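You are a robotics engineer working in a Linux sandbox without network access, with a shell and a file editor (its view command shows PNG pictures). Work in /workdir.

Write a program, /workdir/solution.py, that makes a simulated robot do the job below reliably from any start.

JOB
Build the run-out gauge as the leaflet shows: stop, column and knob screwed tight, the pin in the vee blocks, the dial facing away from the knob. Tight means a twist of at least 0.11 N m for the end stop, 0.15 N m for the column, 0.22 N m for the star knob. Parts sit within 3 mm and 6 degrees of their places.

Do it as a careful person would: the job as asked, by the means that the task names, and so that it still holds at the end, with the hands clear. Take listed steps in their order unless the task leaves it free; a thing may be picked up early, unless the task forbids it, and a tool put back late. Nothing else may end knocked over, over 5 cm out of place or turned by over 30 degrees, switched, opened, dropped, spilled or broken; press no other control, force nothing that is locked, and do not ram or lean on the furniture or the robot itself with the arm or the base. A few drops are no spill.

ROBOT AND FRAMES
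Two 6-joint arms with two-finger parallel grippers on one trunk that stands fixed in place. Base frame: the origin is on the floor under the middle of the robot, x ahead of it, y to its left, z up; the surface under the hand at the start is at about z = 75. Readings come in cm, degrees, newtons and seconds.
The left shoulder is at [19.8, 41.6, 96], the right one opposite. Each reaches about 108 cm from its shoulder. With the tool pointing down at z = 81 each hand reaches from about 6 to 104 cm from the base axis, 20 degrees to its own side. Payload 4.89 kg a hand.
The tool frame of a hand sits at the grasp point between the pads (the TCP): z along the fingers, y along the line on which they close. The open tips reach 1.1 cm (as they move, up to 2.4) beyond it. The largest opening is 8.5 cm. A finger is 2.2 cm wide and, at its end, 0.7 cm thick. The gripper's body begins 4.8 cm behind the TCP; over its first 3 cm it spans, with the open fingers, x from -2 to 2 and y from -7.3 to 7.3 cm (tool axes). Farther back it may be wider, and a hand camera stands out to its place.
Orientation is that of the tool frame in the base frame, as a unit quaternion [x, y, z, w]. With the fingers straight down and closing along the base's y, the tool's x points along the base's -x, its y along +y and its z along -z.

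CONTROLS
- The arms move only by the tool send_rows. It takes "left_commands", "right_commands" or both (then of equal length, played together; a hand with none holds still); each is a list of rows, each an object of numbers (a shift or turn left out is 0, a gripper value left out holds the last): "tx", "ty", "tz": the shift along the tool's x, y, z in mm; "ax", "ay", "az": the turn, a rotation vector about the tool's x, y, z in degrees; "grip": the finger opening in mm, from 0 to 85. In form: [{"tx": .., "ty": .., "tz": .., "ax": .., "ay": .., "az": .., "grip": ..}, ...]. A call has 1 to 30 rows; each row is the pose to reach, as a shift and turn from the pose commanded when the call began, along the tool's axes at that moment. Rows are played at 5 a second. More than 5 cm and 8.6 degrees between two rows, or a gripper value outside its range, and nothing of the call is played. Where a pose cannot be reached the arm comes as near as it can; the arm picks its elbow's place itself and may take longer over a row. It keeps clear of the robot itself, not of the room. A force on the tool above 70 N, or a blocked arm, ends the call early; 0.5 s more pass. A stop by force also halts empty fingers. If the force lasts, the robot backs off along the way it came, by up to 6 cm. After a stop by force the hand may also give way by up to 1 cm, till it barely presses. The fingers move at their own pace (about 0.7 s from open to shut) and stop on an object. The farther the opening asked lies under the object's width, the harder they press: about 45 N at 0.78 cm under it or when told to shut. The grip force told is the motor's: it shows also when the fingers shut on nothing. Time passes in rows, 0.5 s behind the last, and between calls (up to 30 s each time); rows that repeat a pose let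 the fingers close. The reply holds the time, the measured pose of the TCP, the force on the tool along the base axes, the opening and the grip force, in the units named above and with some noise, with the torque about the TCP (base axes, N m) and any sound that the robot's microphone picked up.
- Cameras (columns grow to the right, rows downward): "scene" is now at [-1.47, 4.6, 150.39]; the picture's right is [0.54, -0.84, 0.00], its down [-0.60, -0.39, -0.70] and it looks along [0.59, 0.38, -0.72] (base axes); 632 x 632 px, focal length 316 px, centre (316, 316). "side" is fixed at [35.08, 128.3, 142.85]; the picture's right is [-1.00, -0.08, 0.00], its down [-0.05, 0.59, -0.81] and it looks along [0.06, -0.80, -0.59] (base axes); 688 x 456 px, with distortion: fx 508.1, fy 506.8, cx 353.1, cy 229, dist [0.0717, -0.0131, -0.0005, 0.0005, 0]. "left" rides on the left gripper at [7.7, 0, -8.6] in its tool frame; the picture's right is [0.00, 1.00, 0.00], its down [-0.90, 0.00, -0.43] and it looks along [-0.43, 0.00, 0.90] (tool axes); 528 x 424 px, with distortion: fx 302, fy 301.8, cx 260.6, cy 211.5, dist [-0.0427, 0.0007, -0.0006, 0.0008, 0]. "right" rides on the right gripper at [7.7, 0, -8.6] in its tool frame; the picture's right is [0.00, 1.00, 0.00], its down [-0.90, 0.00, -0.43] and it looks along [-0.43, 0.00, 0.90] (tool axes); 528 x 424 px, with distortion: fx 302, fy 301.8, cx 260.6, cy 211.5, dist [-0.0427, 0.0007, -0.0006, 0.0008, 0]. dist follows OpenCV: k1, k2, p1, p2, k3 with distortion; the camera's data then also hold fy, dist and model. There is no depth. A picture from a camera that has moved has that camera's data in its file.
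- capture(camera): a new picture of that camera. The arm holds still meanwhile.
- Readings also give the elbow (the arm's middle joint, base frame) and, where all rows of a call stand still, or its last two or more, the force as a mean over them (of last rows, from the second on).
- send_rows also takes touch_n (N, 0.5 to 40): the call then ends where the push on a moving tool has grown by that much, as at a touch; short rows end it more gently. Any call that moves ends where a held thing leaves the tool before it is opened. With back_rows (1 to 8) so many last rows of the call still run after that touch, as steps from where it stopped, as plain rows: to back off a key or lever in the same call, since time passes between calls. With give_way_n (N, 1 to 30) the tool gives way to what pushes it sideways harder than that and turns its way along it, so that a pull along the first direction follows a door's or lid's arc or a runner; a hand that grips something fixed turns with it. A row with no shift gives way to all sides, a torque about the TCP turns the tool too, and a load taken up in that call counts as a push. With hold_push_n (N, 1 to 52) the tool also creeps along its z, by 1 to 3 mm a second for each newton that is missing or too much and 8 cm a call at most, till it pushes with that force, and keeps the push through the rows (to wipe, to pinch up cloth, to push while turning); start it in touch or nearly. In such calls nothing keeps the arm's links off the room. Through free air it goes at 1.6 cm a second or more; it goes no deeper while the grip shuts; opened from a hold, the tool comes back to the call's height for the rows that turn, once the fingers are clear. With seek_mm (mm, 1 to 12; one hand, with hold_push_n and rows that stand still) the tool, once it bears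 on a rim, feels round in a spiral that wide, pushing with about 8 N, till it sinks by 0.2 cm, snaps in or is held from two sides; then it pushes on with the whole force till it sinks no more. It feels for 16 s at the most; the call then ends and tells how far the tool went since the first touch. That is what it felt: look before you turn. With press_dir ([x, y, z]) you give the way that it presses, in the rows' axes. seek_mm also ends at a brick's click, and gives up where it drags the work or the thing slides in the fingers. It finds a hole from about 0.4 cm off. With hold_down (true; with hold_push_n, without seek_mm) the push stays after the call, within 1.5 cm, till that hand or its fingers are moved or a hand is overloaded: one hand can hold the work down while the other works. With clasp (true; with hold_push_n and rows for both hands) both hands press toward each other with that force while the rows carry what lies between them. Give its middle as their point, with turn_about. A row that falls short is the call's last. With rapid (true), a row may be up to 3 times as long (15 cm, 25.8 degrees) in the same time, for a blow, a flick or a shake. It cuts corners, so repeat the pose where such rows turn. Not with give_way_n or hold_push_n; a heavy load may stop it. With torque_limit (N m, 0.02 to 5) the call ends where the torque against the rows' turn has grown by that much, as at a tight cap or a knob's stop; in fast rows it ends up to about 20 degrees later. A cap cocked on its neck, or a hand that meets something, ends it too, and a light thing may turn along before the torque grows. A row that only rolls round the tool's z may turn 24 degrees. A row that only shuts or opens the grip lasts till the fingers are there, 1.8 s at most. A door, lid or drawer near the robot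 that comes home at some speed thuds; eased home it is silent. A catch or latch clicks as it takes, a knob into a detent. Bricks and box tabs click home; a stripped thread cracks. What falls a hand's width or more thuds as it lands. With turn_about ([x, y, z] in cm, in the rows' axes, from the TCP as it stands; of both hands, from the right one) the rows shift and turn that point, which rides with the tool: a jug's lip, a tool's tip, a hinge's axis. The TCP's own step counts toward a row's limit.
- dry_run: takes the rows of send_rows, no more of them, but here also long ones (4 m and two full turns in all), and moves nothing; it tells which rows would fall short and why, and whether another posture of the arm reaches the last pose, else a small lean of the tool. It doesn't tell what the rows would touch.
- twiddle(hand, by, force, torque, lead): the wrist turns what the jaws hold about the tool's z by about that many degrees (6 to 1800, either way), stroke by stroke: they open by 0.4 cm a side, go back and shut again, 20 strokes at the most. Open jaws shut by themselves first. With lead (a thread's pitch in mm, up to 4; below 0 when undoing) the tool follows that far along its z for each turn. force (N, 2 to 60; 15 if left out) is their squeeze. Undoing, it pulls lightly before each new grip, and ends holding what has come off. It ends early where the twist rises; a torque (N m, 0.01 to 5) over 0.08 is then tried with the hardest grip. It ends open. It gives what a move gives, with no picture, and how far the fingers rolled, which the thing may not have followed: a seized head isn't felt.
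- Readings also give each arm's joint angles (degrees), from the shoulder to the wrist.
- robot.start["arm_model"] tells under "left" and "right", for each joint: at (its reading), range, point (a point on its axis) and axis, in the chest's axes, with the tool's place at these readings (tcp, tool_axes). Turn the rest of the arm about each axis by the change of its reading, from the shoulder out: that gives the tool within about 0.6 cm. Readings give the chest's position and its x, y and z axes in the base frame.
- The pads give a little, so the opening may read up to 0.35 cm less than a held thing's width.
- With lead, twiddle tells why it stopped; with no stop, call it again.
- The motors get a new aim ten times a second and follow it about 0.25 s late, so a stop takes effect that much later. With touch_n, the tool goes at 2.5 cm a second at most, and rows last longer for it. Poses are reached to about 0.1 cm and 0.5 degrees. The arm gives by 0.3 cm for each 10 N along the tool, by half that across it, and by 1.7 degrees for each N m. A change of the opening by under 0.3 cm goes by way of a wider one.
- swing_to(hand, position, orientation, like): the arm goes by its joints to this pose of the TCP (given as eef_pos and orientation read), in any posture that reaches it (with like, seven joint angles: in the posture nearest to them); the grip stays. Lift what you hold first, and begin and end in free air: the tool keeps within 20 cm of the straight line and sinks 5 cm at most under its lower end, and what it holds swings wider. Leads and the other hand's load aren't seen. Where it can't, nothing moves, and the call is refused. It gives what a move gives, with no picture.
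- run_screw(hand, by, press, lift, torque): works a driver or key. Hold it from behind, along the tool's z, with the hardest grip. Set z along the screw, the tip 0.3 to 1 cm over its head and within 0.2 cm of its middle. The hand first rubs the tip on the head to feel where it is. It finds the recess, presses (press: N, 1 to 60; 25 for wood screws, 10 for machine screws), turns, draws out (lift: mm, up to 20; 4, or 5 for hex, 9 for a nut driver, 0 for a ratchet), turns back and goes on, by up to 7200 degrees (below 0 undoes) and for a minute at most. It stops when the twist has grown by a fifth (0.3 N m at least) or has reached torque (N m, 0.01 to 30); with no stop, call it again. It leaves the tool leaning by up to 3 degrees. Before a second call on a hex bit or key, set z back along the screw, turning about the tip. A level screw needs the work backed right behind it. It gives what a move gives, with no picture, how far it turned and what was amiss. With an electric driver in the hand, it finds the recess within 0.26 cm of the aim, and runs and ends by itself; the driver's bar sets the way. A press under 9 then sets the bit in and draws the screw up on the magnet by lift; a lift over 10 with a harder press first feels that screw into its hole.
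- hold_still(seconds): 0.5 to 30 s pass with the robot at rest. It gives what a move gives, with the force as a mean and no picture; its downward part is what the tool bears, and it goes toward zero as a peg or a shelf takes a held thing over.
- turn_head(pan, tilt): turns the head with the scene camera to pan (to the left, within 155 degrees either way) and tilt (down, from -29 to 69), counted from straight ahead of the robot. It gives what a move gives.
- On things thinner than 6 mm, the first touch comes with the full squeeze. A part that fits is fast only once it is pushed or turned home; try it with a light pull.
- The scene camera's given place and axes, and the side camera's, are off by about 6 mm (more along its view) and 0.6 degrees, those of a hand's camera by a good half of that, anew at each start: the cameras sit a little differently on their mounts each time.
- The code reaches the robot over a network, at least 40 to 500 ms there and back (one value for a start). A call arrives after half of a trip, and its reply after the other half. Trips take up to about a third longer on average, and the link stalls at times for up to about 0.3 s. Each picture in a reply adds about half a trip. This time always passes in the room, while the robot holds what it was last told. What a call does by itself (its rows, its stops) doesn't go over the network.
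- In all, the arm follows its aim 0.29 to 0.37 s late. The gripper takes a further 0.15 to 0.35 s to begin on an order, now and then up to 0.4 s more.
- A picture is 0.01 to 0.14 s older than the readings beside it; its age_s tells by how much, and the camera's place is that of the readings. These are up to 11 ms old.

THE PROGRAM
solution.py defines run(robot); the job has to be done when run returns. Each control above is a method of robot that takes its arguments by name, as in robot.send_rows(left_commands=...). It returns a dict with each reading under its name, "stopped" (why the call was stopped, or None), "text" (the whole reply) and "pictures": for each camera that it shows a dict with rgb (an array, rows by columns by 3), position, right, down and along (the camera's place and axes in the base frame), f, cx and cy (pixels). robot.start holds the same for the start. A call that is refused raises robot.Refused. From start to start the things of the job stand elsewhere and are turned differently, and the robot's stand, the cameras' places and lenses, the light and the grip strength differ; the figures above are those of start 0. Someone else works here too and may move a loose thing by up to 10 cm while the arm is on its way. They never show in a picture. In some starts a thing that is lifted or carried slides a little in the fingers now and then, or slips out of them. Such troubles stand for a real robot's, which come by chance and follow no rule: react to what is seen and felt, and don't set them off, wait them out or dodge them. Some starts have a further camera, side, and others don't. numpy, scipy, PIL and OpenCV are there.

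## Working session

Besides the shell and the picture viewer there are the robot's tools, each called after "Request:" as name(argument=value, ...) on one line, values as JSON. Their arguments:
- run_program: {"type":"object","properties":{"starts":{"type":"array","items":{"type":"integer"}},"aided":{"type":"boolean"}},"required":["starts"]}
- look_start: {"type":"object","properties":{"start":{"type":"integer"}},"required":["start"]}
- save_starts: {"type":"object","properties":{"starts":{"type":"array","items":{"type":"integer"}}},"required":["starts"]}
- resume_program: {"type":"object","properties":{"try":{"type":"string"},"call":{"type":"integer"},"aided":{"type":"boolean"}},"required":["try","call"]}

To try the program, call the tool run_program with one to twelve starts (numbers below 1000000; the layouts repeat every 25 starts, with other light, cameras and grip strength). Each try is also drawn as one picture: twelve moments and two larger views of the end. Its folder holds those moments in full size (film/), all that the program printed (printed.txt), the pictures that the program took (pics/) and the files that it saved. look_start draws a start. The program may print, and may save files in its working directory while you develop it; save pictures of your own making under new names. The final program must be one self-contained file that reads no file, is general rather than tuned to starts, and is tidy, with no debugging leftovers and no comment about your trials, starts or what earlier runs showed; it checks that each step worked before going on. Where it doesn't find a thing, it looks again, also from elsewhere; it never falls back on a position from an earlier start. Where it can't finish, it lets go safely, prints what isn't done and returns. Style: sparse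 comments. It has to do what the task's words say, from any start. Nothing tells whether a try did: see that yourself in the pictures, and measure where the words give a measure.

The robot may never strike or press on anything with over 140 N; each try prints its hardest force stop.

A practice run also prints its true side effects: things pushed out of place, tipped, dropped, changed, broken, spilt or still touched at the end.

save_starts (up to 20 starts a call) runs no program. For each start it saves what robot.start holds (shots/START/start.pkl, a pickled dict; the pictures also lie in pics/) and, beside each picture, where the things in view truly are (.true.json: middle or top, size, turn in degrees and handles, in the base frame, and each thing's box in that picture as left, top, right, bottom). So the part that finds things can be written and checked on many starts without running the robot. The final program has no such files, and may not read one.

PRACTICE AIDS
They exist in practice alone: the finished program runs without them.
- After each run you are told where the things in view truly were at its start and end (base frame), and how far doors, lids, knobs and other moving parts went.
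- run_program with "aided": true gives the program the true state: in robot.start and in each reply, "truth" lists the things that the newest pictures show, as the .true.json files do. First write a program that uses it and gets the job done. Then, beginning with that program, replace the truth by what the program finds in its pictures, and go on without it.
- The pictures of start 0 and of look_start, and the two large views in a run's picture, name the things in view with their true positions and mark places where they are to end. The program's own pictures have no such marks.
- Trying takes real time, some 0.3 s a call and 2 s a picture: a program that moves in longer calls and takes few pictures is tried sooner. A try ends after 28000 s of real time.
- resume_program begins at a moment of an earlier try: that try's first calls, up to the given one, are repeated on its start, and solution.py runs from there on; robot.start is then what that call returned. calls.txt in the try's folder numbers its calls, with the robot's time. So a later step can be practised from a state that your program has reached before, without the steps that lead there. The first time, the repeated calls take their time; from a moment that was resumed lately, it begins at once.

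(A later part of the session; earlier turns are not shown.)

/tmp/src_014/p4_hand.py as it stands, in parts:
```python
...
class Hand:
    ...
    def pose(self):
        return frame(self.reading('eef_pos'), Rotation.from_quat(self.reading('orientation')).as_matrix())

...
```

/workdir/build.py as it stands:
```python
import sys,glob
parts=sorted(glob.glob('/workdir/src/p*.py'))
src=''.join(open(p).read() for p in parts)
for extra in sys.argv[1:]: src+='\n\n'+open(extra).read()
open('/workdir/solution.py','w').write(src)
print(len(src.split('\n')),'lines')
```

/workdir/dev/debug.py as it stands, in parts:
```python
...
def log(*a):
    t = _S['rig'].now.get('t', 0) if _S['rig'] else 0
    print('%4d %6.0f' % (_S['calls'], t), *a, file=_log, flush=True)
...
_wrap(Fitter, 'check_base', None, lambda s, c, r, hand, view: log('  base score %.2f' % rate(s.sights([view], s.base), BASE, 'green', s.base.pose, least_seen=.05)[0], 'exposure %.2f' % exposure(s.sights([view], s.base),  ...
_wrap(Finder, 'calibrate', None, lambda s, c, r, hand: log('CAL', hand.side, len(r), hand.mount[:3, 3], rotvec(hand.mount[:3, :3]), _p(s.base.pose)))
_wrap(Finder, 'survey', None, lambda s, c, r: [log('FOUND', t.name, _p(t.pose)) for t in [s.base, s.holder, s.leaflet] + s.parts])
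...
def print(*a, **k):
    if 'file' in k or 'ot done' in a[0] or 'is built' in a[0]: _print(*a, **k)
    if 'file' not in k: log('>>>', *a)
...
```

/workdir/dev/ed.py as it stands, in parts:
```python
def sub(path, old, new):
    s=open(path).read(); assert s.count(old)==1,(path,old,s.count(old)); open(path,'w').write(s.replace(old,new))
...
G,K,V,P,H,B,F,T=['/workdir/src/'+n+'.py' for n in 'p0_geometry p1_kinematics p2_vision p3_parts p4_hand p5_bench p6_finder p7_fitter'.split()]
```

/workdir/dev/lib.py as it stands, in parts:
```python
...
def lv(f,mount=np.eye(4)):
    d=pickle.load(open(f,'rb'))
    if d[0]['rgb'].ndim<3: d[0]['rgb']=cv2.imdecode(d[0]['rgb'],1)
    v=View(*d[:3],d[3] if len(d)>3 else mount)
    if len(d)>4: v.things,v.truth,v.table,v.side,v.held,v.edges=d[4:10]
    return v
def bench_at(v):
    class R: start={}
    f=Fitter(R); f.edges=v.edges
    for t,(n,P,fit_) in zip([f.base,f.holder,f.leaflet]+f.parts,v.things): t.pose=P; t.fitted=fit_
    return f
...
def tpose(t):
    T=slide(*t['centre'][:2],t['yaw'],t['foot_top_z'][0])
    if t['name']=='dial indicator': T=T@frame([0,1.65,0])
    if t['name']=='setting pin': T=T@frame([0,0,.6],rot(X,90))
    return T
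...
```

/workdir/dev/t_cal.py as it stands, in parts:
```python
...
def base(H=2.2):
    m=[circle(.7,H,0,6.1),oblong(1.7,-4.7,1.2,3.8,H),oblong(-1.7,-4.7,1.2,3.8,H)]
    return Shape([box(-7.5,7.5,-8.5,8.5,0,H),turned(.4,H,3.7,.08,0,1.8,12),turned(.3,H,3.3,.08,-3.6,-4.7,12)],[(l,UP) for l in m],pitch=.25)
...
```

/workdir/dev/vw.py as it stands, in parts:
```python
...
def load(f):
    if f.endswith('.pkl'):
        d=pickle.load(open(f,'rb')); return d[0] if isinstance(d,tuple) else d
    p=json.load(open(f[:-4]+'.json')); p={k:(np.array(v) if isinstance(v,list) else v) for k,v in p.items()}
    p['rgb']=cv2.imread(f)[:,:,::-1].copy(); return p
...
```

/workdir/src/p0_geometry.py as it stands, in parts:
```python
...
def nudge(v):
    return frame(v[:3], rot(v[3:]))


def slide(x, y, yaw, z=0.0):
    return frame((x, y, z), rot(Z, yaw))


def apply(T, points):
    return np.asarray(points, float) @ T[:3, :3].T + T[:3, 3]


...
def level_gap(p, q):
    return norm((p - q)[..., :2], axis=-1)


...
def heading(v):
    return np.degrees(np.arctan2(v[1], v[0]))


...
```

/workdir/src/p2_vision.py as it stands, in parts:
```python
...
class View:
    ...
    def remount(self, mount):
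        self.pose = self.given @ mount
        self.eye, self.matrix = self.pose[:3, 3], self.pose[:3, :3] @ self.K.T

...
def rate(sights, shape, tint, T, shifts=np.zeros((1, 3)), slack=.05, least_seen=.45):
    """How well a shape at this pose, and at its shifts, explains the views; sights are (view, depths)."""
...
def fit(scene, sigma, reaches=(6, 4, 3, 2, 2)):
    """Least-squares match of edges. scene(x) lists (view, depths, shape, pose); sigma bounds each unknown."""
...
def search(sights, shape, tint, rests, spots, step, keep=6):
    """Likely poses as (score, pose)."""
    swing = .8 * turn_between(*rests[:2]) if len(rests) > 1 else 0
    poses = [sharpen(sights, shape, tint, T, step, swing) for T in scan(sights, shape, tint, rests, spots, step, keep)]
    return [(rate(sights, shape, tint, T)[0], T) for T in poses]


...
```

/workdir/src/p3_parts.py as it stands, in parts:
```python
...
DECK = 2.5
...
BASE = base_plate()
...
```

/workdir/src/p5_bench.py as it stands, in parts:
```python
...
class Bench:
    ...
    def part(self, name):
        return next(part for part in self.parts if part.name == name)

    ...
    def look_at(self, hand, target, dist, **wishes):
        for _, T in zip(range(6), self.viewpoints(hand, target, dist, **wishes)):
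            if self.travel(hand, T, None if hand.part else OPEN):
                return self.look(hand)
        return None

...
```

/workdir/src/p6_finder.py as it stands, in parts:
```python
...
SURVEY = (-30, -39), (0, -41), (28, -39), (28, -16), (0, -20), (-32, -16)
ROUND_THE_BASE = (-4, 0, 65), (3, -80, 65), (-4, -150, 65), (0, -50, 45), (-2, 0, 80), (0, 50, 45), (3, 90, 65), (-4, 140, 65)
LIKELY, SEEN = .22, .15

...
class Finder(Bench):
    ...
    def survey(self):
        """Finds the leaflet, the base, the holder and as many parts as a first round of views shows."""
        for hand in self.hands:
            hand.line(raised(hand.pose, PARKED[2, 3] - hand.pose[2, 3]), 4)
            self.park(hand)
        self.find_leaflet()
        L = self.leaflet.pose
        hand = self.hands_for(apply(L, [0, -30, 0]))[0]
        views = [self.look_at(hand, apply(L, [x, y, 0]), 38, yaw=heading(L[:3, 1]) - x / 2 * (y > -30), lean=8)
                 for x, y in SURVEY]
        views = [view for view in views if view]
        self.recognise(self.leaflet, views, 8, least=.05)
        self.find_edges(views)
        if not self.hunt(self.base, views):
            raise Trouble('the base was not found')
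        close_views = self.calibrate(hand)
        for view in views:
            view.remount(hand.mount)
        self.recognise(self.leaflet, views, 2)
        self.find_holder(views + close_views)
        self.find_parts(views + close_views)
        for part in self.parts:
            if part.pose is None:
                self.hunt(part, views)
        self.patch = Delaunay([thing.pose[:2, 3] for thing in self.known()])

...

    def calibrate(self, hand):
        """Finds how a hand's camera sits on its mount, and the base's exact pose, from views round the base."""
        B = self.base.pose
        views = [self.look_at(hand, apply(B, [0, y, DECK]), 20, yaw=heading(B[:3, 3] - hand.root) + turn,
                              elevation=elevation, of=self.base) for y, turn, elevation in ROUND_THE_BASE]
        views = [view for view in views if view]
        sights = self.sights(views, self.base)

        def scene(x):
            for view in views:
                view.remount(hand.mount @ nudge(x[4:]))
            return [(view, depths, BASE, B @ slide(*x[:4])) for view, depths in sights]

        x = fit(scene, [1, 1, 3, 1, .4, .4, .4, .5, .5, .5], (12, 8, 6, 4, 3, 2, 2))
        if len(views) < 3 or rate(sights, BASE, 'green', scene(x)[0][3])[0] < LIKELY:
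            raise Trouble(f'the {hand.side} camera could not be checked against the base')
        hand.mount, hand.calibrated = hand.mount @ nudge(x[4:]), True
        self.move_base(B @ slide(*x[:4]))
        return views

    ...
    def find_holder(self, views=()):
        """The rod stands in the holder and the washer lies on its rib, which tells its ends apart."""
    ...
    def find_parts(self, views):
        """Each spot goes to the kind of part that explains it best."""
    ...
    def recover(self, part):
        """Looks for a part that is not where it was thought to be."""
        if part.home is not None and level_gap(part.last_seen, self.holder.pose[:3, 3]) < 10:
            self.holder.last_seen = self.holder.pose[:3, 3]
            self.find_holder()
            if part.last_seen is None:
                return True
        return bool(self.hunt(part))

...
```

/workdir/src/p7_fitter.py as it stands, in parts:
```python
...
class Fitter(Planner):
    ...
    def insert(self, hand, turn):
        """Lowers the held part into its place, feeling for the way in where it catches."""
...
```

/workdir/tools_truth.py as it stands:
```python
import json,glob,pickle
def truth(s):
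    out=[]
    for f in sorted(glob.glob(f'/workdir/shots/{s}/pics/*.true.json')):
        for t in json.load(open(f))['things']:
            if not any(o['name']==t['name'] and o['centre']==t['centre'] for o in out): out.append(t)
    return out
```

```bash
cd /workdir && cat dev/ed.py && python3 - <<'E'
import sys; sys.path.insert(0,'dev')
from ed import *
sub(F,"""        if part.home is not None and level_gap(part.last_seen, self.holder.pose[:3, 3]) < 10:""",
"""        if part.home is not None and (part.last_seen is None or level_gap(part.last_seen, self.holder.pose[:3, 3]) < 10):""")
E
python3 build.py dev/debug.py && python3 -c "import solution"; ls runs | tail -20; ls; ls shots | head -50
```

```text
def sub(path, old, new):
    s=open(path).read(); assert s.count(old)==1,(path,old,s.count(old)); open(path,'w').write(s.replace(old,new))
def between(path,a,b,new):
    s=open(path).read(); i=s.index(a); j=s.index(b,i) if b else len(s); open(path,'w').write(s[:i]+new+s[j:])
G,K,V,P,H,B,F,T=['/workdir/src/'+n+'.py' for n in 'p0_geometry p1_kinematics p2_vision p3_parts p4_hand p5_bench p6_finder p7_fitter'.split()]
1902 lines
012_start0
012_start1
012_start2
012_start4
012_start5
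012_start7
013_start0
013_start1
013_start2
013_start4
013_start5
013_start7
014_start0
014_start1
014_start2
014_start3
014_start4
014_start5
014_start6
014_start7
build.py
dev
log.txt
pics
plot_layouts.py
runs
shots
solution.py
src
start0
tools_truth.py
0
1
10
11
12
13
14
15
16
17
18
19
2
20
21
22
23
24
3
4
5
6
7
8
9
```

```bash
cd /workdir && cat dev/lib.py dev/end.py dev/found.py; ls dev; grep -n "FOUND\|CAL\|view" runs/014_start1/log.txt | head -50
```

```text
import glob,pickle,time,sys,json
sys.path[:0]=['/workdir','/workdir/dev']
for _p in sorted(glob.glob('/workdir/src/p*.py')): exec(compile(open(_p).read(),_p,'exec'))
from tools_truth import truth
from vw import sheet
np.set_printoptions(suppress=True,precision=2,linewidth=160)
def lv(f,mount=np.eye(4)):
    d=pickle.load(open(f,'rb'))
    if d[0]['rgb'].ndim<3: d[0]['rgb']=cv2.imdecode(d[0]['rgb'],1)
    v=View(*d[:3],d[3] if len(d)>3 else mount)
    if len(d)>4: v.things,v.truth,v.table,v.side,v.held,v.edges=d[4:10]
    return v
def bench_at(v):
    class R: start={}
    f=Fitter(R); f.edges=v.edges
    for t,(n,P,fit_) in zip([f.base,f.holder,f.leaflet]+f.parts,v.things): t.pose=P; t.fitted=fit_
    return f
def overlay(v,items,scale=2,crop=None,flip=True):
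    im=cv2.resize(v.rgb.astype(np.uint8),None,fx=scale,fy=scale,interpolation=cv2.INTER_CUBIC); D=v.depths([]); A=[]
    for shape,T in items:
        i,uv,n=v.outline(shape,T,D); A.append(uv)
        for p in (uv+.5)*scale-.5: cv2.circle(im,(int(round(p[0])),int(round(p[1]))),1 if scale>3 else 0,(255,0,255),-1)
    if crop and len(np.vstack(A)):
        A=np.vstack(A); lo=np.maximum((A.min(0)-crop)*scale,0).astype(int); hi=((A.max(0)+crop)*scale).astype(int); im=im[lo[1]:hi[1],lo[0]:hi[0]]
    return np.ascontiguousarray(im[::-1,::-1]) if flip and v.tool is not None else im
def tpose(t):
    T=slide(*t['centre'][:2],t['yaw'],t['foot_top_z'][0])
    if t['name']=='dial indicator': T=T@frame([0,1.65,0])
    if t['name']=='setting pin': T=T@frame([0,0,.6],rot(X,90))
    return T
def yaw(T): return heading(T[:3,0])
# offsets of the parts from their seats, from the truth of the last views
exec(open('/workdir/dev/lib.py').read())
for d in sorted(glob.glob(f'/workdir/runs/{sys.argv[1]}_start*')):
    fs=sorted(glob.glob(d+'/v*.pkl'))[-4:]; TL={}
    for x in fs:
        for t in pickle.load(open(x,'rb'))[5] or []:
            k=t['name']
            if k in TL and norm(np.subtract(TL[k]['centre'],t['centre']))>2 and 'vee' in k: k+='2'
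            TL[k]=t
    if 'gauge base' not in TL: continue
    v=lv(fs[-1]); B=v.things[0][1]; Bt=tpose(TL['gauge base']); out=['base err %s %.1f'%((Bt[:2,3]-B[:2,3]),wrap(yaw(Bt)-yaw(B)))]
    for k,t in TL.items():
        if k in('gauge base','leaflet','parts holder'): continue
        p=apply(inv(B),t['centre'])
        if norm(p[:2])<10: out.append('%s %.2f %.2f %.1f y%.0f t%.0f'%(k.split()[-1],*p,wrap(t['yaw']-yaw(B)),t['tilt']))
    print(d[-10:],' | '.join(out))
# compare FOUND lines with the truth
exec(open('/workdir/dev/lib.py').read())
import re
for d in sorted(glob.glob(f'/workdir/runs/{sys.argv[1]}_start*')):
    s=int(d.split('start')[1]); TL=truth(s%25); out=[]
    for l in open(d+'/log.txt'):
        m=re.search(r'FOUND (.*) (None|\((\S+) (\S+) (\S+) y(\S+))',l)
        if not m: continue
        n=m[1]; c=[t for t in TL if t['name'].endswith(n)]
        if m[2]=='None': out.append(n+':None'); continue
        if not c: continue
        p=np.array([float(m[3]),float(m[4])]); t=min(c,key=lambda t:norm(tpose(t)[:2,3]-p)); e=norm(tpose(t)[:2,3]-p)
        per={'base':360,'vee block':180,'gauge arm':360,'dial indicator':360,'column':60,'star knob':60,'parts holder':360}.get(n)
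        a=wrap(float(m[6])-t['yaw'],per) if per else 0
        if e>.25 or abs(a)>4: out.append('%s:%.1f/%.0f'%(n,e,a))
    print(s,out)
cal5L.pkl
col.py
collect1.py
collect2.py
debug.py
ed.py
end.py
exp0.py
found.py
kin0.py
lib.py
lib0.py
show.py
t_base.py
t_cal.py
t_cal2.py
t_cal3.py
t_col.py
t_conf.py
t_dial.py
t_dial2.py
t_geo.py
t_leaf.py
t_pin.py
t_plan.py
t_reach.py
t_scene.py
t_side.py
t_survey.py
t_x.py
t_y.py
t_z.py
vis0.py
vw.py
2:  10     39   view 1 left (25.02 57.15 101.96 y179.2 t172.3)
3:  13     44   view 2 left (23.37 27.18 101.91 y179.3 t172.3)
4:  16     48   view 3 left (24.56 -0.99 102.08 y179.0 t172.5)
5:  19     52   view 4 left (47.52 0.42 101.49 y165.4 t172.9)
6:  22     56   view 5 left (43.96 26.79 101.93 y179.0 t172.3)
7:  25     60   view 6 left (48.97 56.63 102.01 y-164.5 t172.6)
10:  28     76   view 7 left (34.93 33.60 95.08 y-151.1 t177.3)
11:  31     81   view 8 left (36.00 39.22 94.90 y129.5 t177.3)
14:  34     87   view 9 left (34.59 36.47 86.91 y167.3 t179.5)
15:  37     92   view 10 left (41.91 34.39 86.95 y87.6 t179.2)
16:  41    103   view 11 left (36.20 36.29 87.03 y2.4 t179.1)
17:  45    113   view 12 left (37.97 36.83 86.61 y117.8 t170.5)
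18:  48    117   view 13 left (38.13 35.44 87.00 y167.7 t169.9)
19:  51    121   view 14 left (37.15 33.19 86.60 y-142.7 t170.7)
20:  54    125   view 15 left (41.61 32.60 87.02 y-102.5 t179.6)
21:  57    129   view 16 left (35.98 35.60 87.02 y-52.5 t179.4)
23:  57    129 CAL left 8 [-0.42  0.17 -0.13] [-0.44 -0.11 -0.1 ] (39.74 34.47 75.05 y-114.8 t0.0)
28:  60    139   view 17 left (49.76 9.52 94.90 y-173.2 t177.7)
29:  63    144   view 18 left (52.82 14.53 94.81 y106.3 t177.6)
38:  63    144 FOUND base (39.74 34.47 75.05 y-114.8 t0.0)
39:  63    144 FOUND parts holder (54.34 9.79 75.00 y-92.3 t0.0)
40:  63    144 FOUND leaflet (72.61 27.71 75.00 y-91.1 t0.0)
41:  63    144 FOUND end stop (33.63 51.19 75.00 y-8.2 t0.0)
42:  63    144 FOUND column (55.36 33.98 75.00 y24.9 t0.0)
43:  63    144 FOUND guide rod (54.57 15.28 75.40 y-92.3 t0.0)
44:  63    144 FOUND vee block (36.82 66.68 75.00 y23.3 t0.0)
45:  63    144 FOUND vee block (48.64 68.12 75.00 y30.7 t0.0)
46:  63    144 FOUND setting pin (43.55 71.52 75.60 y56.5 t90.0)
47:  63    144 FOUND thick spacer (31.96 18.47 75.00 y3.2 t0.0)
48:  63    144 FOUND thin spacer (61.13 -0.24 75.00 y4.0 t0.0)
49:  63    144 FOUND gauge arm (62.92 55.81 75.00 y56.2 t0.0)
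50:  63    144 FOUND washer (54.37 10.49 80.20 y-92.3 t0.0)
51:  63    144 FOUND star knob (30.40 12.85 75.00 y46.4 t0.0)
52:  63    144 FOUND stem bush (57.40 22.19 75.00 y0.3 t0.0)
53:  63    144 FOUND dial indicator (40.58 9.89 75.00 y80.8 t0.0)
56:  66    179   view 19 left (35.47 51.99 86.39 y-157.9 t165.2)
61:  76    196   view 20 left (36.72 39.53 85.76 y-159.9 t165.2)
67:  82    207   view 21 left (38.58 40.34 89.48 y-159.9 t165.1)
69:  85    211   view 22 left (36.88 39.66 89.50 y-158.6 t179.8)
77:  95    344   view 23 left (36.89 39.68 89.40 y-170.5 t179.2)
82:  98    348   view 24 left (55.30 33.94 87.71 y175.0 t179.8)
87: 107    374   view 25 left (41.25 33.92 84.96 y-175.0 t179.7)
97: 119    510   view 26 left (41.24 33.73 90.37 y-174.7 t179.3)
102: 122    517   view 27 left (54.46 15.40 91.12 y177.6 t179.7)
107: 134    547   view 28 left (45.23 31.75 88.70 y-175.1 t179.7)
113: 144    573   view 29 left (45.03 31.78 92.17 y-174.6 t179.2)
118: 147    581   view 30 left (38.56 67.54 86.81 y-156.6 t164.8)
123: 156    606   view 31 left (36.02 38.12 84.87 y-114.5 t165.0)
131: 166    634   view 32 left (36.67 39.83 88.01 y-115.2 t165.3)
136: 169    642   view 33 left (48.78 68.18 86.68 y-59.3 t179.9)
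```

```bash
cd /workdir && cat > dev/t_parts.py <<'E'
exec(open('/workdir/dev/lib.py').read())
import re
for d in sys.argv[1:]:
    d='/workdir/runs/'+d; s=int(d.split('start')[1]); TL=truth(s%25)
    txt=open(d+'/log.txt').read(); n=len(re.findall(r'  view \d+',txt[:txt.index('FOUND')]))
    m=re.findall(r'  view (\d+)',txt[:txt.index('CAL')]); ncal=int(m[-1])
    vs=[lv(d+'/v%03d.pkl'%k) for k in list(range(1,7))+list(range(ncal-7,ncal+1))]
    last=lv(d+'/v%03d.pkl'%(n+1)); f=bench_at(last)
    mount=pickle.load(open(d+'/v%03d.pkl'%(ncal+1),'rb'))[3]
    for v in vs: v.remount(mount)
    for p in f.parts:
        if p.home is None: p.pose=None
    t=time.process_time(); f.find_parts(vs); out=[]
    for p in f.parts:
        if p.pose is None: out.append(p.name+':None'); continue
        c=[t for t in TL if t['name'].endswith(p.name)]
        if not c: continue
        tt=min(c,key=lambda t:norm(tpose(t)[:2,3]-p.pose[:2,3])); e=norm(tpose(tt)[:2,3]-p.pose[:2,3])
        if e>.25: out.append('%s %.1f'%(p.name,e))
    print(d[-11:],'%.0fs'%(time.process_time()-t),out,flush=True)
E
python3 dev/t_parts.py 014_start0 014_start1 014_start2 014_start3 & python3 dev/t_parts.py 014_start4 014_start5 014_start6 014_start7; wait
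```

```text
/014_start0 80s []
/014_start4 83s ['dial indicator:None']
/014_start1 68s []
/014_start2 79s ['end stop 0.4', 'column:None', 'vee block 0.4', 'vee block:None', 'setting pin:None', 'thick spacer 0.4', 'thin spacer 0.4', 'gauge arm 0.5', 'star knob 0.3', 'stem bush:None', 'dial indicator:None']
/014_start3 87s []Traceback (most recent call last):
  File "/workdir/dev/t_parts.py", line 5, in <module>
    txt=open(d+'/log.txt').read(); n=len(re.findall(r'  view \d+',txt[:txt.index('FOUND')]))
                                                                       ~~~~~~~~~^^^^^^^^^
ValueError: substring not found
```

```bash
cd /workdir && grep -n "FOUND\|CAL\|view\|inspect" runs/014_start2/log.txt | head -50;  grep -n "FOUND\|CAL\|view\|inspect" runs/014_start4/log.txt | head -40; python3 dev/t_parts.py 014_start6 & python3 dev/t_parts.py 014_start7; wait
```

```text
2:   9     37   view 1 left (70.57 37.55 101.74 y148.4 t172.5)
3:  12     41   view 2 left (53.24 12.98 101.82 y148.2 t172.8)
4:  15     46   view 3 left (40.20 -11.89 101.75 y148.5 t172.4)
5:  18     49   view 4 left (60.97 -22.55 102.00 y134.2 t172.4)
6:  21     54   view 5 left (71.02 1.92 102.04 y148.4 t172.3)
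7:  24     58   view 6 left (90.60 25.24 102.00 y164.1 t172.6)
11:  27     79   view 7 left (70.24 7.52 94.78 y-165.6 t177.2)
12:  30     84   view 8 left (72.73 12.84 94.96 y114.2 t177.9)
14:  30     84   inspect base [74.51  9.13 76.4 ] True (74.99 8.88 75.00 y64.7 t0.0)
15:  33     91   view 9 left (77.84 7.50 86.96 y154.2 t179.5)
16:  36     96   view 10 left (72.48 10.99 86.95 y74.4 t179.5)
17:  39    100   view 11 left (79.44 7.23 87.01 y4.4 t179.5)
18:  42    105   view 12 left (74.44 11.26 86.59 y104.2 t170.1)
19:  45    109   view 13 left (77.45 7.67 86.98 y154.6 t169.5)
20:  48    114   view 14 left (72.82 7.90 86.69 y-156.0 t170.7)
21:  51    117   view 15 left (71.90 9.43 86.98 y-115.5 t179.6)
22:  54    122   view 16 left (78.96 6.49 86.94 y-65.8 t179.5)
24:  54    122 CAL left 8 [ 0.23  0.34 -0.11] [0.85 0.31 0.03] (75.06 9.29 74.84 y64.9 t0.0)
28:  60    145   view 17 right (50.41 -23.52 95.37 y-113.5 t177.1)
29:  63    150   view 18 right (47.53 -17.90 94.88 y166.3 t177.3)
31:  63    150   inspect parts holder [ 52.47 -18.94  77.6 ] False None
34:  66    160   view 19 right (47.74 -26.52 94.91 y-115.7 t177.5)
35:  69    165   view 20 right (45.44 -21.17 94.95 y163.8 t177.4)
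37:  69    165   inspect parts holder [ 49.71 -22.95  77.6 ] False None
50:  72    179   view 21 right (70.44 -1.07 94.47 y-147.7 t174.5)
52:  75    183   view 22 right (73.95 -3.01 94.31 y-150.0 t174.4)
54:  78    187   view 23 right (77.76 -0.75 94.42 y-150.0 t174.4)
56:  81    192   view 24 right (63.00 1.42 94.35 y-142.9 t174.6)
58:  84    196   view 25 right (80.65 -7.10 94.25 y-154.9 t174.7)
60:  87    200   view 26 right (79.78 2.59 94.48 y-148.9 t174.4)
62:  90    205   view 27 right (78.43 -10.19 94.42 y-156.4 t174.6)
64:  93    209   view 28 right (82.64 -3.64 94.25 y-153.2 t174.4)
66:  96    214   view 29 right (60.87 5.04 94.44 y-139.6 t174.3)
68:  99    220   view 30 right (74.22 -38.69 95.00 y-113.1 t134.5)
70: 102    226   view 31 right (56.13 -21.10 94.88 y-114.3 t177.4)
71: 105    231   view 32 right (53.46 -15.84 94.84 y165.9 t177.2)
73: 105    231   inspect parts holder [ 58.02 -17.5   77.6 ] True (52.82 -19.51 75.00 y-124.0 t0.0)
81: 109    276   view 33 left (81.27 29.66 87.42 y-148.7 t177.4)
82: 112    286   view 34 left (81.38 31.19 87.67 y131.1 t177.4)
84: 112    286   inspect setting pin [82.24 30.46 75.6 ] True (82.75 29.93 75.60 y-152.3 t90.0)
86: 115    295   view 35 left (90.07 21.29 87.63 y-153.2 t177.9)
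87: 118    303   view 36 left (90.41 22.85 87.71 y126.8 t177.5)
89: 118    303   inspect gauge arm [91.   21.77 75.6 ] True (91.52 21.31 75.00 y92.2 t0.0)
91: 121    313   view 37 left (76.69 37.88 87.61 y-142.9 t177.6)
92: 124    320   view 38 left (76.75 39.44 87.70 y137.3 t177.6)
94: 124    320   inspect star knob [77.78 38.48 76.35] False None
96: 127    328   view 39 left (59.56 22.44 87.74 y-159.4 t177.7)
97: 130    335   view 40 left (59.95 23.87 87.68 y121.2 t177.5)
99: 130    335   inspect star knob [60.63 22.69 76.35] False None
101: 133    344   view 41 left (67.31 25.36 87.68 y-155.0 t177.6)
2:  10     34   view 1 left (30.36 74.93 101.81 y-178.5 t172.5)
3:  13     38   view 2 left (28.45 44.72 102.10 y-179.2 t172.4)
4:  16     42   view 3 left (31.34 16.94 101.92 y-178.8 t172.5)
5:  19     46   view 4 left (54.52 18.86 101.80 y167.0 t172.6)
6:  22     50   view 5 left (49.79 45.04 102.19 y-178.9 t172.7)
7:  25     53   view 6 left (53.48 75.35 101.70 y-163.3 t172.4)
10:  28     68   view 7 left (37.16 42.85 94.83 y-132.5 t177.3)
11:  31     73   view 8 left (36.20 48.79 95.10 y147.2 t177.5)
13:  31     73   inspect base [39.72 46.78 76.4 ] False None
16:  34     89   view 9 left (29.21 46.23 95.46 y-127.8 t172.5)
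17:  37     94   view 10 left (28.99 47.69 95.35 y152.0 t172.4)
19:  37     94   inspect base [30.39 47.49 76.4 ] False None
24:  40    112   view 11 left (35.89 27.12 94.93 y-161.6 t177.5)
25:  43    116   view 12 left (38.21 32.15 94.93 y118.2 t177.6)
27:  43    116   inspect base [40.2  28.68 76.4 ] False None
30:  46    129   view 13 left (60.98 44.59 94.33 y-177.4 t174.5)
32:  49    133   view 14 left (60.96 48.46 94.22 y-173.4 t174.5)
34:  52    139   view 15 left (61.04 39.23 94.50 y177.0 t174.8)
36:  55    144   view 16 left (60.77 51.86 94.53 y-169.7 t174.0)
38:  58    156   view 17 left (75.17 21.41 90.43 y-74.0 t134.3)
40:  62    176   view 18 left (28.51 80.90 94.71 y-76.6 t177.6)
41:  65    181   view 19 left (23.23 82.90 94.83 y-155.9 t177.6)
43:  65    181   inspect base [27.35 85.4  76.4 ] False None
45:  68    192   view 20 left (35.71 45.99 94.84 y-127.6 t177.5)
46:  71    196   view 21 left (35.19 51.27 95.03 y152.3 t177.6)
48:  71    196   inspect base [39.17 49.29 76.4 ] True (39.70 46.69 75.00 y-95.8 t0.0)
49:  74    203   view 22 left (34.84 46.97 86.95 y-172.2 t179.6)
50:  77    207   view 23 left (42.61 47.14 86.92 y108.0 t179.4)
51:  81    217   view 24 left (36.44 47.46 86.98 y23.1 t179.5)
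52:  85    227   view 25 left (37.89 48.29 86.68 y138.0 t170.6)
53:  88    230   view 26 left (38.49 47.05 86.92 y-172.3 t169.5)
54:  91    234   view 27 left (38.37 44.56 86.64 y-122.0 t170.4)
55:  94    238   view 28 left (42.68 45.59 87.12 y-82.1 t179.6)
56:  97    241   view 29 left (36.56 46.58 86.86 y-32.0 t179.6)
58:  97    241 CAL left 8 [-0.3  -0.08 -0.28] [ 0.27  0.06 -0.37] (39.66 46.39 75.05 y-95.5 t0.0)
61: 100    251   view 30 left (81.19 89.81 93.82 y-120.5 t167.5)
62: 103    255   view 31 left (77.49 96.88 93.96 y174.4 t167.4)
64: 103    255   inspect parts holder [85.17 96.1  77.6 ] False None
67: 106    268   view 32 left (40.94 19.31 94.96 y-169.3 t177.5)
68: 109    272   view 33 left (43.52 24.24 94.96 y111.3 t177.6)
/014_start7 76s []
/014_start6 79s ['vee block:None', 'vee block:None', 'thick spacer 0.3', 'thin spacer 0.5', 'gauge arm 0.3', 'washer 0.3', 'star knob:None', 'stem bush 0.4']
```

```bash
cd /workdir && python3 - <<'E'
s=open('dev/t_parts.py').read()
s=s.replace("mount=pickle.load(open(d+'/v%03d.pkl'%(ncal+1),'rb'))[3]","""side=re.search(r'CAL (\\w+)',txt)[1]; k=next(int(a) for a in re.findall(r'  view (\\d+) '+side,txt) if int(a)>ncal)
    mount=pickle.load(open(d+'/v%03d.pkl'%k,'rb'))[3]""")
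open('dev/t_parts.py','w').write(s)
E
python3 dev/t_parts.py 014_start6 & python3 dev/t_parts.py 014_start2; wait; grep -n "FOUND\|CAL\|inspect" runs/014_start6/log.txt | head -40
```

```text
/014_start6 89s ['washer 0.3']
/014_start2 89s ['end stop 0.4', 'column 0.4', 'vee block 0.4', 'setting pin:None', 'thick spacer 0.4', 'thin spacer 0.4', 'gauge arm:None', 'star knob:None', 'dial indicator:None']
14:  30     83   inspect base [70.2  -9.77 76.4 ] False None
19:  36    103   inspect base [64.14 -2.18 76.4 ] True (70.20 -9.68 75.00 y-141.7 t0.0)
29:  60    141 CAL left 8 [ 0.04 -0.3   0.38] [-0.2   0.27  0.07] (70.18 -9.35 75.02 y-141.4 t0.0)
36:  68    169   inspect parts holder [ 52.86 -23.32  77.6 ] True (48.19 -29.92 75.00 y-126.8 t0.0)
43:  68    169 FOUND base (70.18 -9.35 75.02 y-141.4 t0.0)
44:  68    169 FOUND parts holder (48.19 -29.92 75.00 y-126.8 t0.0)
45:  68    169 FOUND leaflet (94.95 -17.41 75.00 y-130.8 t0.0)
46:  68    169 FOUND end stop (62.13 9.29 75.00 y-3.4 t0.0)
47:  68    169 FOUND column (97.69 19.20 75.00 y70.6 t0.0)
48:  68    169 FOUND guide rod (51.49 -25.52 75.40 y-126.8 t0.0)
49:  68    169 FOUND vee block (82.18 19.51 75.00 y97.1 t0.0)
50:  68    169 FOUND vee block (79.79 12.72 75.00 y143.0 t0.0)
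51:  68    169 FOUND setting pin (90.62 8.09 75.60 y6.0 t90.0)
52:  68    169 FOUND thick spacer (41.03 -4.95 75.00 y-1.5 t0.0)
53:  68    169 FOUND thin spacer (57.09 -18.66 75.00 y-0.1 t0.0)
54:  68    169 FOUND gauge arm (76.36 25.03 75.00 y135.0 t0.0)
55:  68    169 FOUND washer (48.61 -29.36 80.20 y-126.8 t0.0)
56:  68    169 FOUND star knob (69.27 10.23 75.00 y23.8 t0.0)
57:  68    169 FOUND stem bush (64.36 -27.53 75.00 y-2.3 t0.0)
58:  68    169 FOUND dial indicator (41.54 -20.85 75.00 y-52.1 t0.0)
70:  92    234 CAL right 8 [-0.26  0.18 -0.12] [-0.36  0.21 -0.13] (70.26 -9.32 75.16 y-141.4 t0.0)
```

```bash
cd /workdir && cat dev/show.py dev/vw.py; python3 dev/show.py 014_start2 1 2 3 4 5 6; grep "FOUND" runs/014_start2/log.txt; python3 -c "
from tools_truth import truth
for t in truth(2): print(t['name'],t['centre'],t['yaw'])"
```

```text
# show.py RUN n n n ... [-z] : views with overlays of the believed poses
exec(open('/workdir/dev/lib.py').read())
run_=sys.argv[1]; ns=[int(a) for a in sys.argv[2:] if a[0]!='-']; ims=[]
for n in ns:
    v=lv(glob.glob(f'/workdir/runs/*{run_}/v{n:03d}.pkl')[0]); f=bench_at(v)
    z='-z' in sys.argv; k=3 if z else 1 if len(ns)>4 else 2
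    im=overlay(v,[] if '-r' in sys.argv else [(t.shape,t.pose) for t in f.known(f.leaflet)],k,flip=False)
    if z: im=im[90*k:350*k,130*k:390*k]
    im=np.ascontiguousarray(im[::-1,::-1]); cv2.putText(im,str(n),(5,20),0,.7,(255,255,0),2); ims.append(im)
c=min(len(ims),3 if len(ns)>4 else 2)
while len(ims)%c: ims.append(0*ims[0])
cv2.imwrite('/workdir/pics/show.png',np.vstack([np.hstack(ims[i:i+c]) for i in range(0,len(ims),c)])[...,::-1])
import numpy as np, cv2, pickle, glob, json
def load(f):
    if f.endswith('.pkl'):
        d=pickle.load(open(f,'rb')); return d[0] if isinstance(d,tuple) else d
    p=json.load(open(f[:-4]+'.json')); p={k:(np.array(v) if isinstance(v,list) else v) for k,v in p.items()}
    p['rgb']=cv2.imread(f)[:,:,::-1].copy(); return p
def proj(p,P):
    P=np.asarray(P,float); d=P-p['position']
    z=d@p['along']; x=d@p['right']/z; y=d@p['down']/z
    k=p.get('dist',np.zeros(5)); r2=x*x+y*y; g=1+k[0]*r2+k[1]*r2**2+k[4]*r2**3
    xd=x*g+2*k[2]*x*y+k[3]*(r2+2*x*x); yd=y*g+k[2]*(r2+2*y*y)+2*k[3]*x*y
    return np.stack([p['f']*xd+p['cx'],p.get('fy',p['f'])*yd+p['cy']],-1)
def ortho(p,c,half,res,yaw=0):
    n=int(2*half/res); u=(np.arange(n)-n/2+.5)*res
    a=np.radians(yaw); ex=np.array([np.cos(a),np.sin(a),0]); ey=np.array([-np.sin(a),np.cos(a),0])
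    P=np.array(c)+u[None,:,None]*ex-u[:,None,None]*ey
    uv=proj(p,P).astype(np.float32)
    return cv2.remap(p['rgb'],uv[...,0],uv[...,1],cv2.INTER_CUBIC)
def sheet(ims,cols,out,labels=None):
    h=max(i.shape[0] for i in ims); w=max(i.shape[1] for i in ims)
    W=np.zeros((h*((len(ims)+cols-1)//cols),w*cols,3),np.uint8)
    for k,i in enumerate(ims):
        y,x=h*(k//cols),w*(k%cols); W[y:y+i.shape[0],x:x+i.shape[1]]=i
        if labels: cv2.putText(W,str(labels[k]),(x+3,y+14),0,.45,(255,0,255),1)
    cv2.imwrite(out,W[:,:,::-1])
def grid(im,half,res,step=1.0):
    im=im.copy(); n=im.shape[0]
    for k in np.arange(-np.floor(half/step),np.floor(half/step)+1):
        q=int(round(n/2+k*step/res-.5))
        ov=im.copy(); c=(255,0,255) if k==0 else (0,255,255)
        cv2.line(ov,(q,0),(q,n),c,1); cv2.line(ov,(0,q),(n,q),c,1)
        im=cv2.addWeighted(ov,.35,im,.65,0)
    return im
def vplane(p,c,halfw,halfh,res):
    d=np.array(c)-p['position']; d[2]=0; d/=np.linalg.norm(d); ex=np.array([d[1],-d[0],0])
    n=int(2*halfh/res); m=int(2*halfw/res)
    P=np.array(c)+((np.arange(m)-m/2+.5)*res)[None,:,None]*ex-((np.arange(n)-n/2+.5)*res)[:,None,None]*np.array([0,0,1.])
    uv=proj(p,P).astype(np.float32)
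    return cv2.remap(p['rgb'],uv[...,0],uv[...,1],cv2.INTER_CUBIC)
 150    400 FOUND base (75.06 9.29 74.84 y64.9 t0.0)
 150    400 FOUND parts holder (52.82 -19.51 75.00 y-124.0 t0.0)
 150    400 FOUND leaflet (92.78 -10.53 75.00 y-122.2 t0.0)
 150    400 FOUND end stop (60.84 30.34 75.00 y-1.9 t0.0)
 150    400 FOUND column (60.18 22.49 75.00 y27.5 t0.0)
 150    400 FOUND guide rod (55.89 -14.95 75.40 y-124.0 t0.0)
 150    400 FOUND vee block (78.03 38.36 75.00 y158.0 t0.0)
 150    400 FOUND vee block (68.58 25.51 75.00 y109.9 t0.0)
 150    400 FOUND setting pin (82.75 29.93 75.60 y-152.3 t90.0)
 150    400 FOUND thick spacer (48.98 3.57 75.00 y1.3 t0.0)
 150    400 FOUND thin spacer (39.31 7.26 75.00 y1.7 t0.0)
 150    400 FOUND gauge arm (91.52 21.31 75.00 y92.2 t0.0)
 150    400 FOUND washer (53.21 -18.93 80.20 y-124.0 t0.0)
 150    400 FOUND star knob (64.78 -11.23 75.00 y62.0 t0.0)
 150    400 FOUND stem bush (58.97 6.15 75.00 y-0.7 t0.0)
 150    400 FOUND dial indicator (63.01 -2.30 75.00 y-87.2 t0.0)
gauge base [75.0, 9.2, 76.8] 65.0
vee block [68.7, 25.3, 77.1] -64.0
vee block [78.3, 38.1, 77.1] -20.0
setting pin [82.8, 29.9, 75.6] -63.0
guide rod [55.8, -15.0, 79.6] -124.0
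thick spacer [49.3, 3.3, 75.7] 60.0
thin spacer [39.7, 7.1, 75.5] -100.0
gauge arm [91.6, 21.2, 75.6] 92.0
washer [53.1, -19.0, 80.4] -124.0
stem bush [59.0, 6.2, 76.0] 32.0
dial indicator [61.4, -2.2, 75.8] -90.0
end stop [61.1, 30.1, 77.1] -58.0
column [60.4, 22.2, 79.1] -31.0
star knob [64.8, -11.3, 76.3] -59.0
parts holder [52.7, -19.6, 77.6] -124.0
leaflet [92.8, -10.8, 88.3] -122.0
```

View /workdir/pics/show.png

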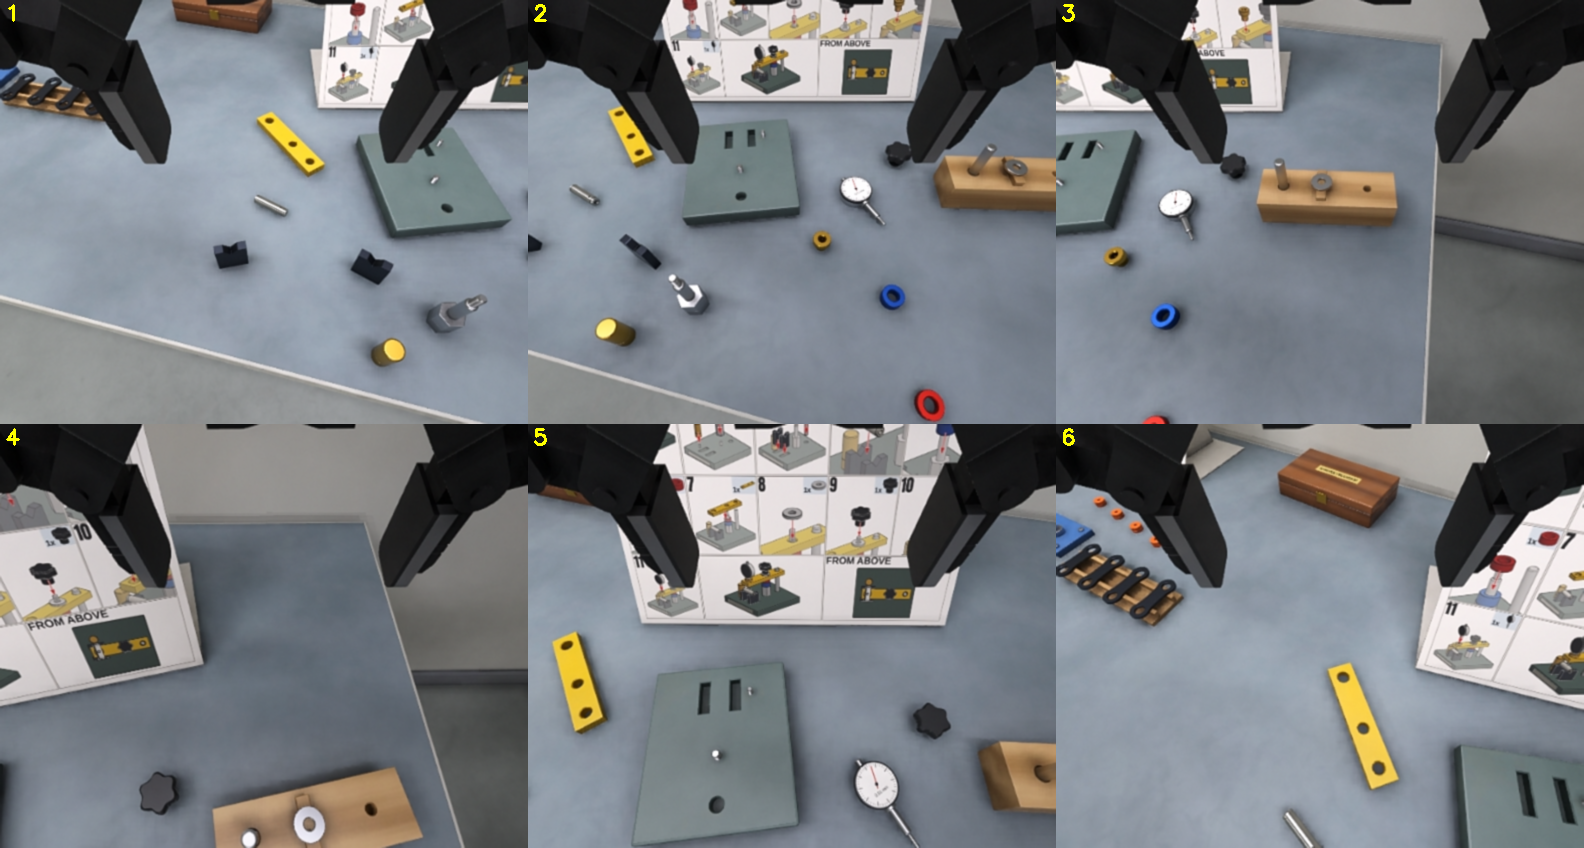

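```bash
cd /workdir && cat > dev/t_cal4.py <<'E'
exec(open('/workdir/dev/lib.py').read())
import re
for d in sys.argv[1:]:
    d='/workdir/runs/'+d; s=int(d.split('start')[1]); TL=truth(s%25)
    txt=open(d+'/log.txt').read()
    m=re.findall(r'  view (\d+)',txt[:txt.index('CAL')]); ncal=int(m[-1])
    far=[lv(d+'/v%03d.pkl'%k) for k in range(1,7)]; near=[lv(d+'/v%03d.pkl'%k) for k in range(ncal-7,ncal+1)]
    f=bench_at(near[-1]); B=f.base.pose; Bt=tpose([t for t in TL if t['name']=='gauge base'][0])
    for name,views,sz in (('near',near,1),('all',near+far,1),('near z',near,.03),('all z',near+far,.03)):
        for v in views: v.remount(np.eye(4))
        sights=f.sights(views,f.base)
        def scene(x):
            for v in views: v.remount(nudge(x[4:]))
            return [(v,dp,BASE,B@slide(*x[:4])) for v,dp in sights]
        x=fit(scene,[1,1,3,sz,.4,.4,.4,.5,.5,.5],(12,8,6,4,3,2,2)); P=scene(x)[0][3]
        for v in far: v.remount(nudge(x[4:]))
        sc=[rate([s_],BASE,'green',P)[0] for s_ in f.sights(far,f.base)]
        print(d[-7:],'%-7s'%name,x[4:],'base err',P[:3,3]-Bt[:3,3],'near %.3f'%rate(sights[:8],BASE,'green',P)[0],'far',np.array(sc),flush=True)
E
python3 dev/t_cal4.py 014_start0 014_start1 014_start2 014_start3 > /tmp/a.txt & python3 dev/t_cal4.py 014_start4 014_start6 014_start7 > /tmp/b.txt; wait; cat /tmp/a.txt /tmp/b.txt
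```

```text
_start0 near    [-0.16  0.35 -0.5  -0.11 -0.02  0.08] base err [-0.02 -0.05  0.12] near 0.655 far [0.4  0.5  0.22 0.   0.44 0.09]
_start0 all     [-0.18  0.31 -0.5  -0.2   0.02  0.2 ] base err [-0.02 -0.05  0.11] near 0.657 far [0.41 0.55 0.44 0.   0.43 0.08]
_start0 near z  [-0.16  0.33 -0.45 -0.11 -0.04  0.1 ] base err [-0.02 -0.05  0.07] near 0.654 far [0.42 0.52 0.21 0.   0.45 0.09]
_start0 all z   [-0.18  0.3  -0.45 -0.2   0.02  0.2 ] base err [-0.02 -0.05  0.06] near 0.657 far [0.41 0.56 0.43 0.   0.42 0.08]
_start1 near    [-0.42  0.17 -0.13 -0.44 -0.11 -0.1 ] base err [ 0.04 -0.03  0.05] near 0.704 far [0.26 0.49 0.04 0.   0.34 0.  ]
_start1 all     [-0.38  0.17 -0.15 -0.46 -0.22  0.04] base err [ 0.04 -0.04  0.06] near 0.703 far [0.4  0.56 0.06 0.   0.34 0.  ]
_start1 near z  [-0.41  0.16 -0.11 -0.45 -0.11 -0.1 ] base err [ 0.04 -0.03  0.03] near 0.703 far [0.27 0.52 0.05 0.   0.33 0.  ]
_start1 all z   [-0.37  0.16 -0.13 -0.46 -0.22  0.03] base err [ 0.04 -0.04  0.03] near 0.703 far [0.4  0.56 0.06 0.   0.33 0.  ]
_start2 near    [ 0.23  0.34 -0.11  0.85  0.31  0.03] base err [ 0.06  0.09 -0.16] near 0.651 far [0.02 0.03 0.07 0.   0.08 0.02]
_start2 all     [ 0.26  0.   -0.   -0.28  0.23  0.14] base err [0.06 0.09 0.  ] near 0.634 far [0.18 0.48 0.44 0.   0.39 0.33]
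_start2 near z  [ 0.24  0.37 -0.2   0.8   0.29  0.04] base err [ 0.06  0.1  -0.05] near 0.656 far [0.02 0.04 0.06 0.   0.1  0.05]
_start2 all z   [ 0.26  0.   -0.   -0.28  0.23  0.14] base err [0.06 0.09 0.  ] near 0.634 far [0.18 0.48 0.44 0.   0.39 0.33]
_start3 near    [-0.16  0.21  0.15  0.19  0.01  0.22] base err [-0.    0.01  0.03] near 0.654 far [0.15 0.43 0.32 0.01 0.38 0.  ]
_start3 all     [-0.19  0.12  0.21  0.02  0.1   0.2 ] base err [-0.01  0.01 -0.03] near 0.653 far [0.15 0.56 0.54 0.01 0.37 0.  ]
_start3 near z  [-0.16  0.2   0.17  0.2   0.02  0.21] base err [-0.    0.01  0.01] near 0.651 far [0.15 0.42 0.31 0.01 0.38 0.  ]
_start3 all z   [-0.19  0.12  0.2   0.02  0.1   0.2 ] base err [-0.01  0.01 -0.02] near 0.654 far [0.16 0.56 0.54 0.01 0.37 0.  ]
_start4 near    [-0.3  -0.08 -0.28  0.27  0.06 -0.37] base err [-0.04 -0.01  0.05] near 0.704 far [0.31 0.5  0.27 0.   0.12 0.  ]
_start4 all     [-0.31 -0.1  -0.27  0.23  0.1  -0.4 ] base err [-0.04 -0.01  0.04] near 0.705 far [0.29 0.52 0.28 0.   0.12 0.  ]
_start4 near z  [-0.3  -0.09 -0.26  0.27  0.06 -0.37] base err [-0.04 -0.01  0.03] near 0.703 far [0.32 0.5  0.26 0.   0.12 0.  ]
_start4 all z   [-0.31 -0.11 -0.26  0.23  0.1  -0.4 ] base err [-0.04 -0.01  0.03] near 0.704 far [0.29 0.53 0.28 0.   0.12 0.  ]
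_start6 near    [ 0.04 -0.3   0.38 -0.2   0.27  0.07] base err [-0.02  0.05  0.02] near 0.667 far [0.   0.47 0.42 0.24 0.49 0.  ]
_start6 all     [ 0.06 -0.31  0.39 -0.22  0.21  0.  ] base err [-0.02  0.05  0.02] near 0.668 far [0.   0.49 0.41 0.25 0.47 0.  ]
_start6 near z  [ 0.04 -0.3   0.39 -0.2   0.27  0.07] base err [-0.02  0.05  0.01] near 0.668 far [0.   0.47 0.43 0.24 0.49 0.  ]
_start6 all z   [ 0.06 -0.31  0.39 -0.22  0.21  0.  ] base err [-0.02  0.05  0.01] near 0.668 far [0.   0.49 0.41 0.25 0.47 0.  ]
_start7 near    [-0.06  0.27  0.59  0.16 -0.06  0.31] base err [-0.03  0.01  0.1 ] near 0.707 far [0.   0.49 0.45 0.   0.55 0.  ]
_start7 all     [-0.08  0.27  0.6   0.16  0.02  0.11] base err [-0.03  0.02  0.08] near 0.707 far [0.   0.49 0.43 0.   0.56 0.  ]
_start7 near z  [-0.06  0.25  0.63  0.16 -0.06  0.3 ] base err [-0.03  0.01  0.05] near 0.708 far [0.   0.51 0.46 0.   0.55 0.  ]
_start7 all z   [-0.08  0.25  0.63  0.18  0.02  0.11] base err [-0.03  0.02  0.05] near 0.707 far [0.   0.49 0.43 0.   0.56 0.  ]
```

```bash
cd /workdir && python3 - <<'E'
import sys; sys.path.insert(0,'dev')
from ed import *
sub(F,"""ROUND_THE_BASE = (-4, 0, 65), (3, -80, 65), (-4, -150, 65), (0, -50, 45), (-2, 0, 80), (0, 50, 45), (3, 90, 65), (-4, 140, 65)
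""","""ROUND_THE_BASE = ((0, 0, 65, 38), (-4, 0, 65, 20), (3, -80, 65, 20), (-4, -150, 65, 20), (0, -50, 45, 20),
                  (-2, 0, 80, 20), (0, 50, 45, 20), (3, 90, 65, 20), (-4, 140, 65, 20), (0, 90, 65, 32))
""")
sub(F,"""        close_views = self.calibrate(hand)
        for view in views:
            view.remount(hand.mount)
""","""        all_views = self.calibrate(hand, views)
""")
sub(F,"""        self.find_holder(views + close_views)
        self.find_parts(views + close_views)
""","""        self.find_holder(all_views)
        self.find_parts(all_views)
""")
sub(F,"""    def calibrate(self, hand):""","""    def calibrate(self, hand, earlier=()):""")
sub(F,"""        views = [self.look_at(hand, apply(B, [0, y, DECK]), 20, yaw=heading(B[:3, 3] - hand.root) + turn,
                              elevation=elevation, of=self.base) for y, turn, elevation in ROUND_THE_BASE]
        views = [view for view in views if view]
""","""        views = [self.look_at(hand, apply(B, [0, y, DECK]), dist, yaw=heading(B[:3, 3] - hand.root) + turn,
                              elevation=elevation, of=self.base) for y, turn, elevation, dist in ROUND_THE_BASE]
        views = [view for view in (*earlier, *views) if view]
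""")
s=open('dev/debug.py').read()
s=s.replace("lambda s, c, r, hand: log('CAL'","lambda s, c, r, hand, *a: log('CAL'")
open('dev/debug.py','w').write(s)
E
grep -n "def calibrate" -A 22 src/p6*.py; python3 build.py dev/debug.py && python3 -c "import solution"
```

```text
61:    def calibrate(self, hand, earlier=()):
62-        """Finds how a hand's camera sits on its mount, and the base's exact pose, from views round the base."""
63-        B = self.base.pose
64-        views = [self.look_at(hand, apply(B, [0, y, DECK]), dist, yaw=heading(B[:3, 3] - hand.root) + turn,
65-                              elevation=elevation, of=self.base) for y, turn, elevation, dist in ROUND_THE_BASE]
66-        views = [view for view in (*earlier, *views) if view]
67-        sights = self.sights(views, self.base)
68-
69-        def scene(x):
70-            for view in views:
71-                view.remount(hand.mount @ nudge(x[4:]))
72-            return [(view, depths, BASE, B @ slide(*x[:4])) for view, depths in sights]
73-
74-        x = fit(scene, [1, 1, 3, 1, .4, .4, .4, .5, .5, .5], (12, 8, 6, 4, 3, 2, 2))
75-        if len(views) < 3 or rate(sights, BASE, 'green', scene(x)[0][3])[0] < LIKELY:
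76-            raise Trouble(f'the {hand.side} camera could not be checked against the base')
77-        hand.mount, hand.calibrated = hand.mount @ nudge(x[4:]), True
78-        self.move_base(B @ slide(*x[:4]))
79-        return views
80-
81-    def move_base(self, pose):
82-        for part in self.parts:
83-            if part.fitted:
1901 lines
```

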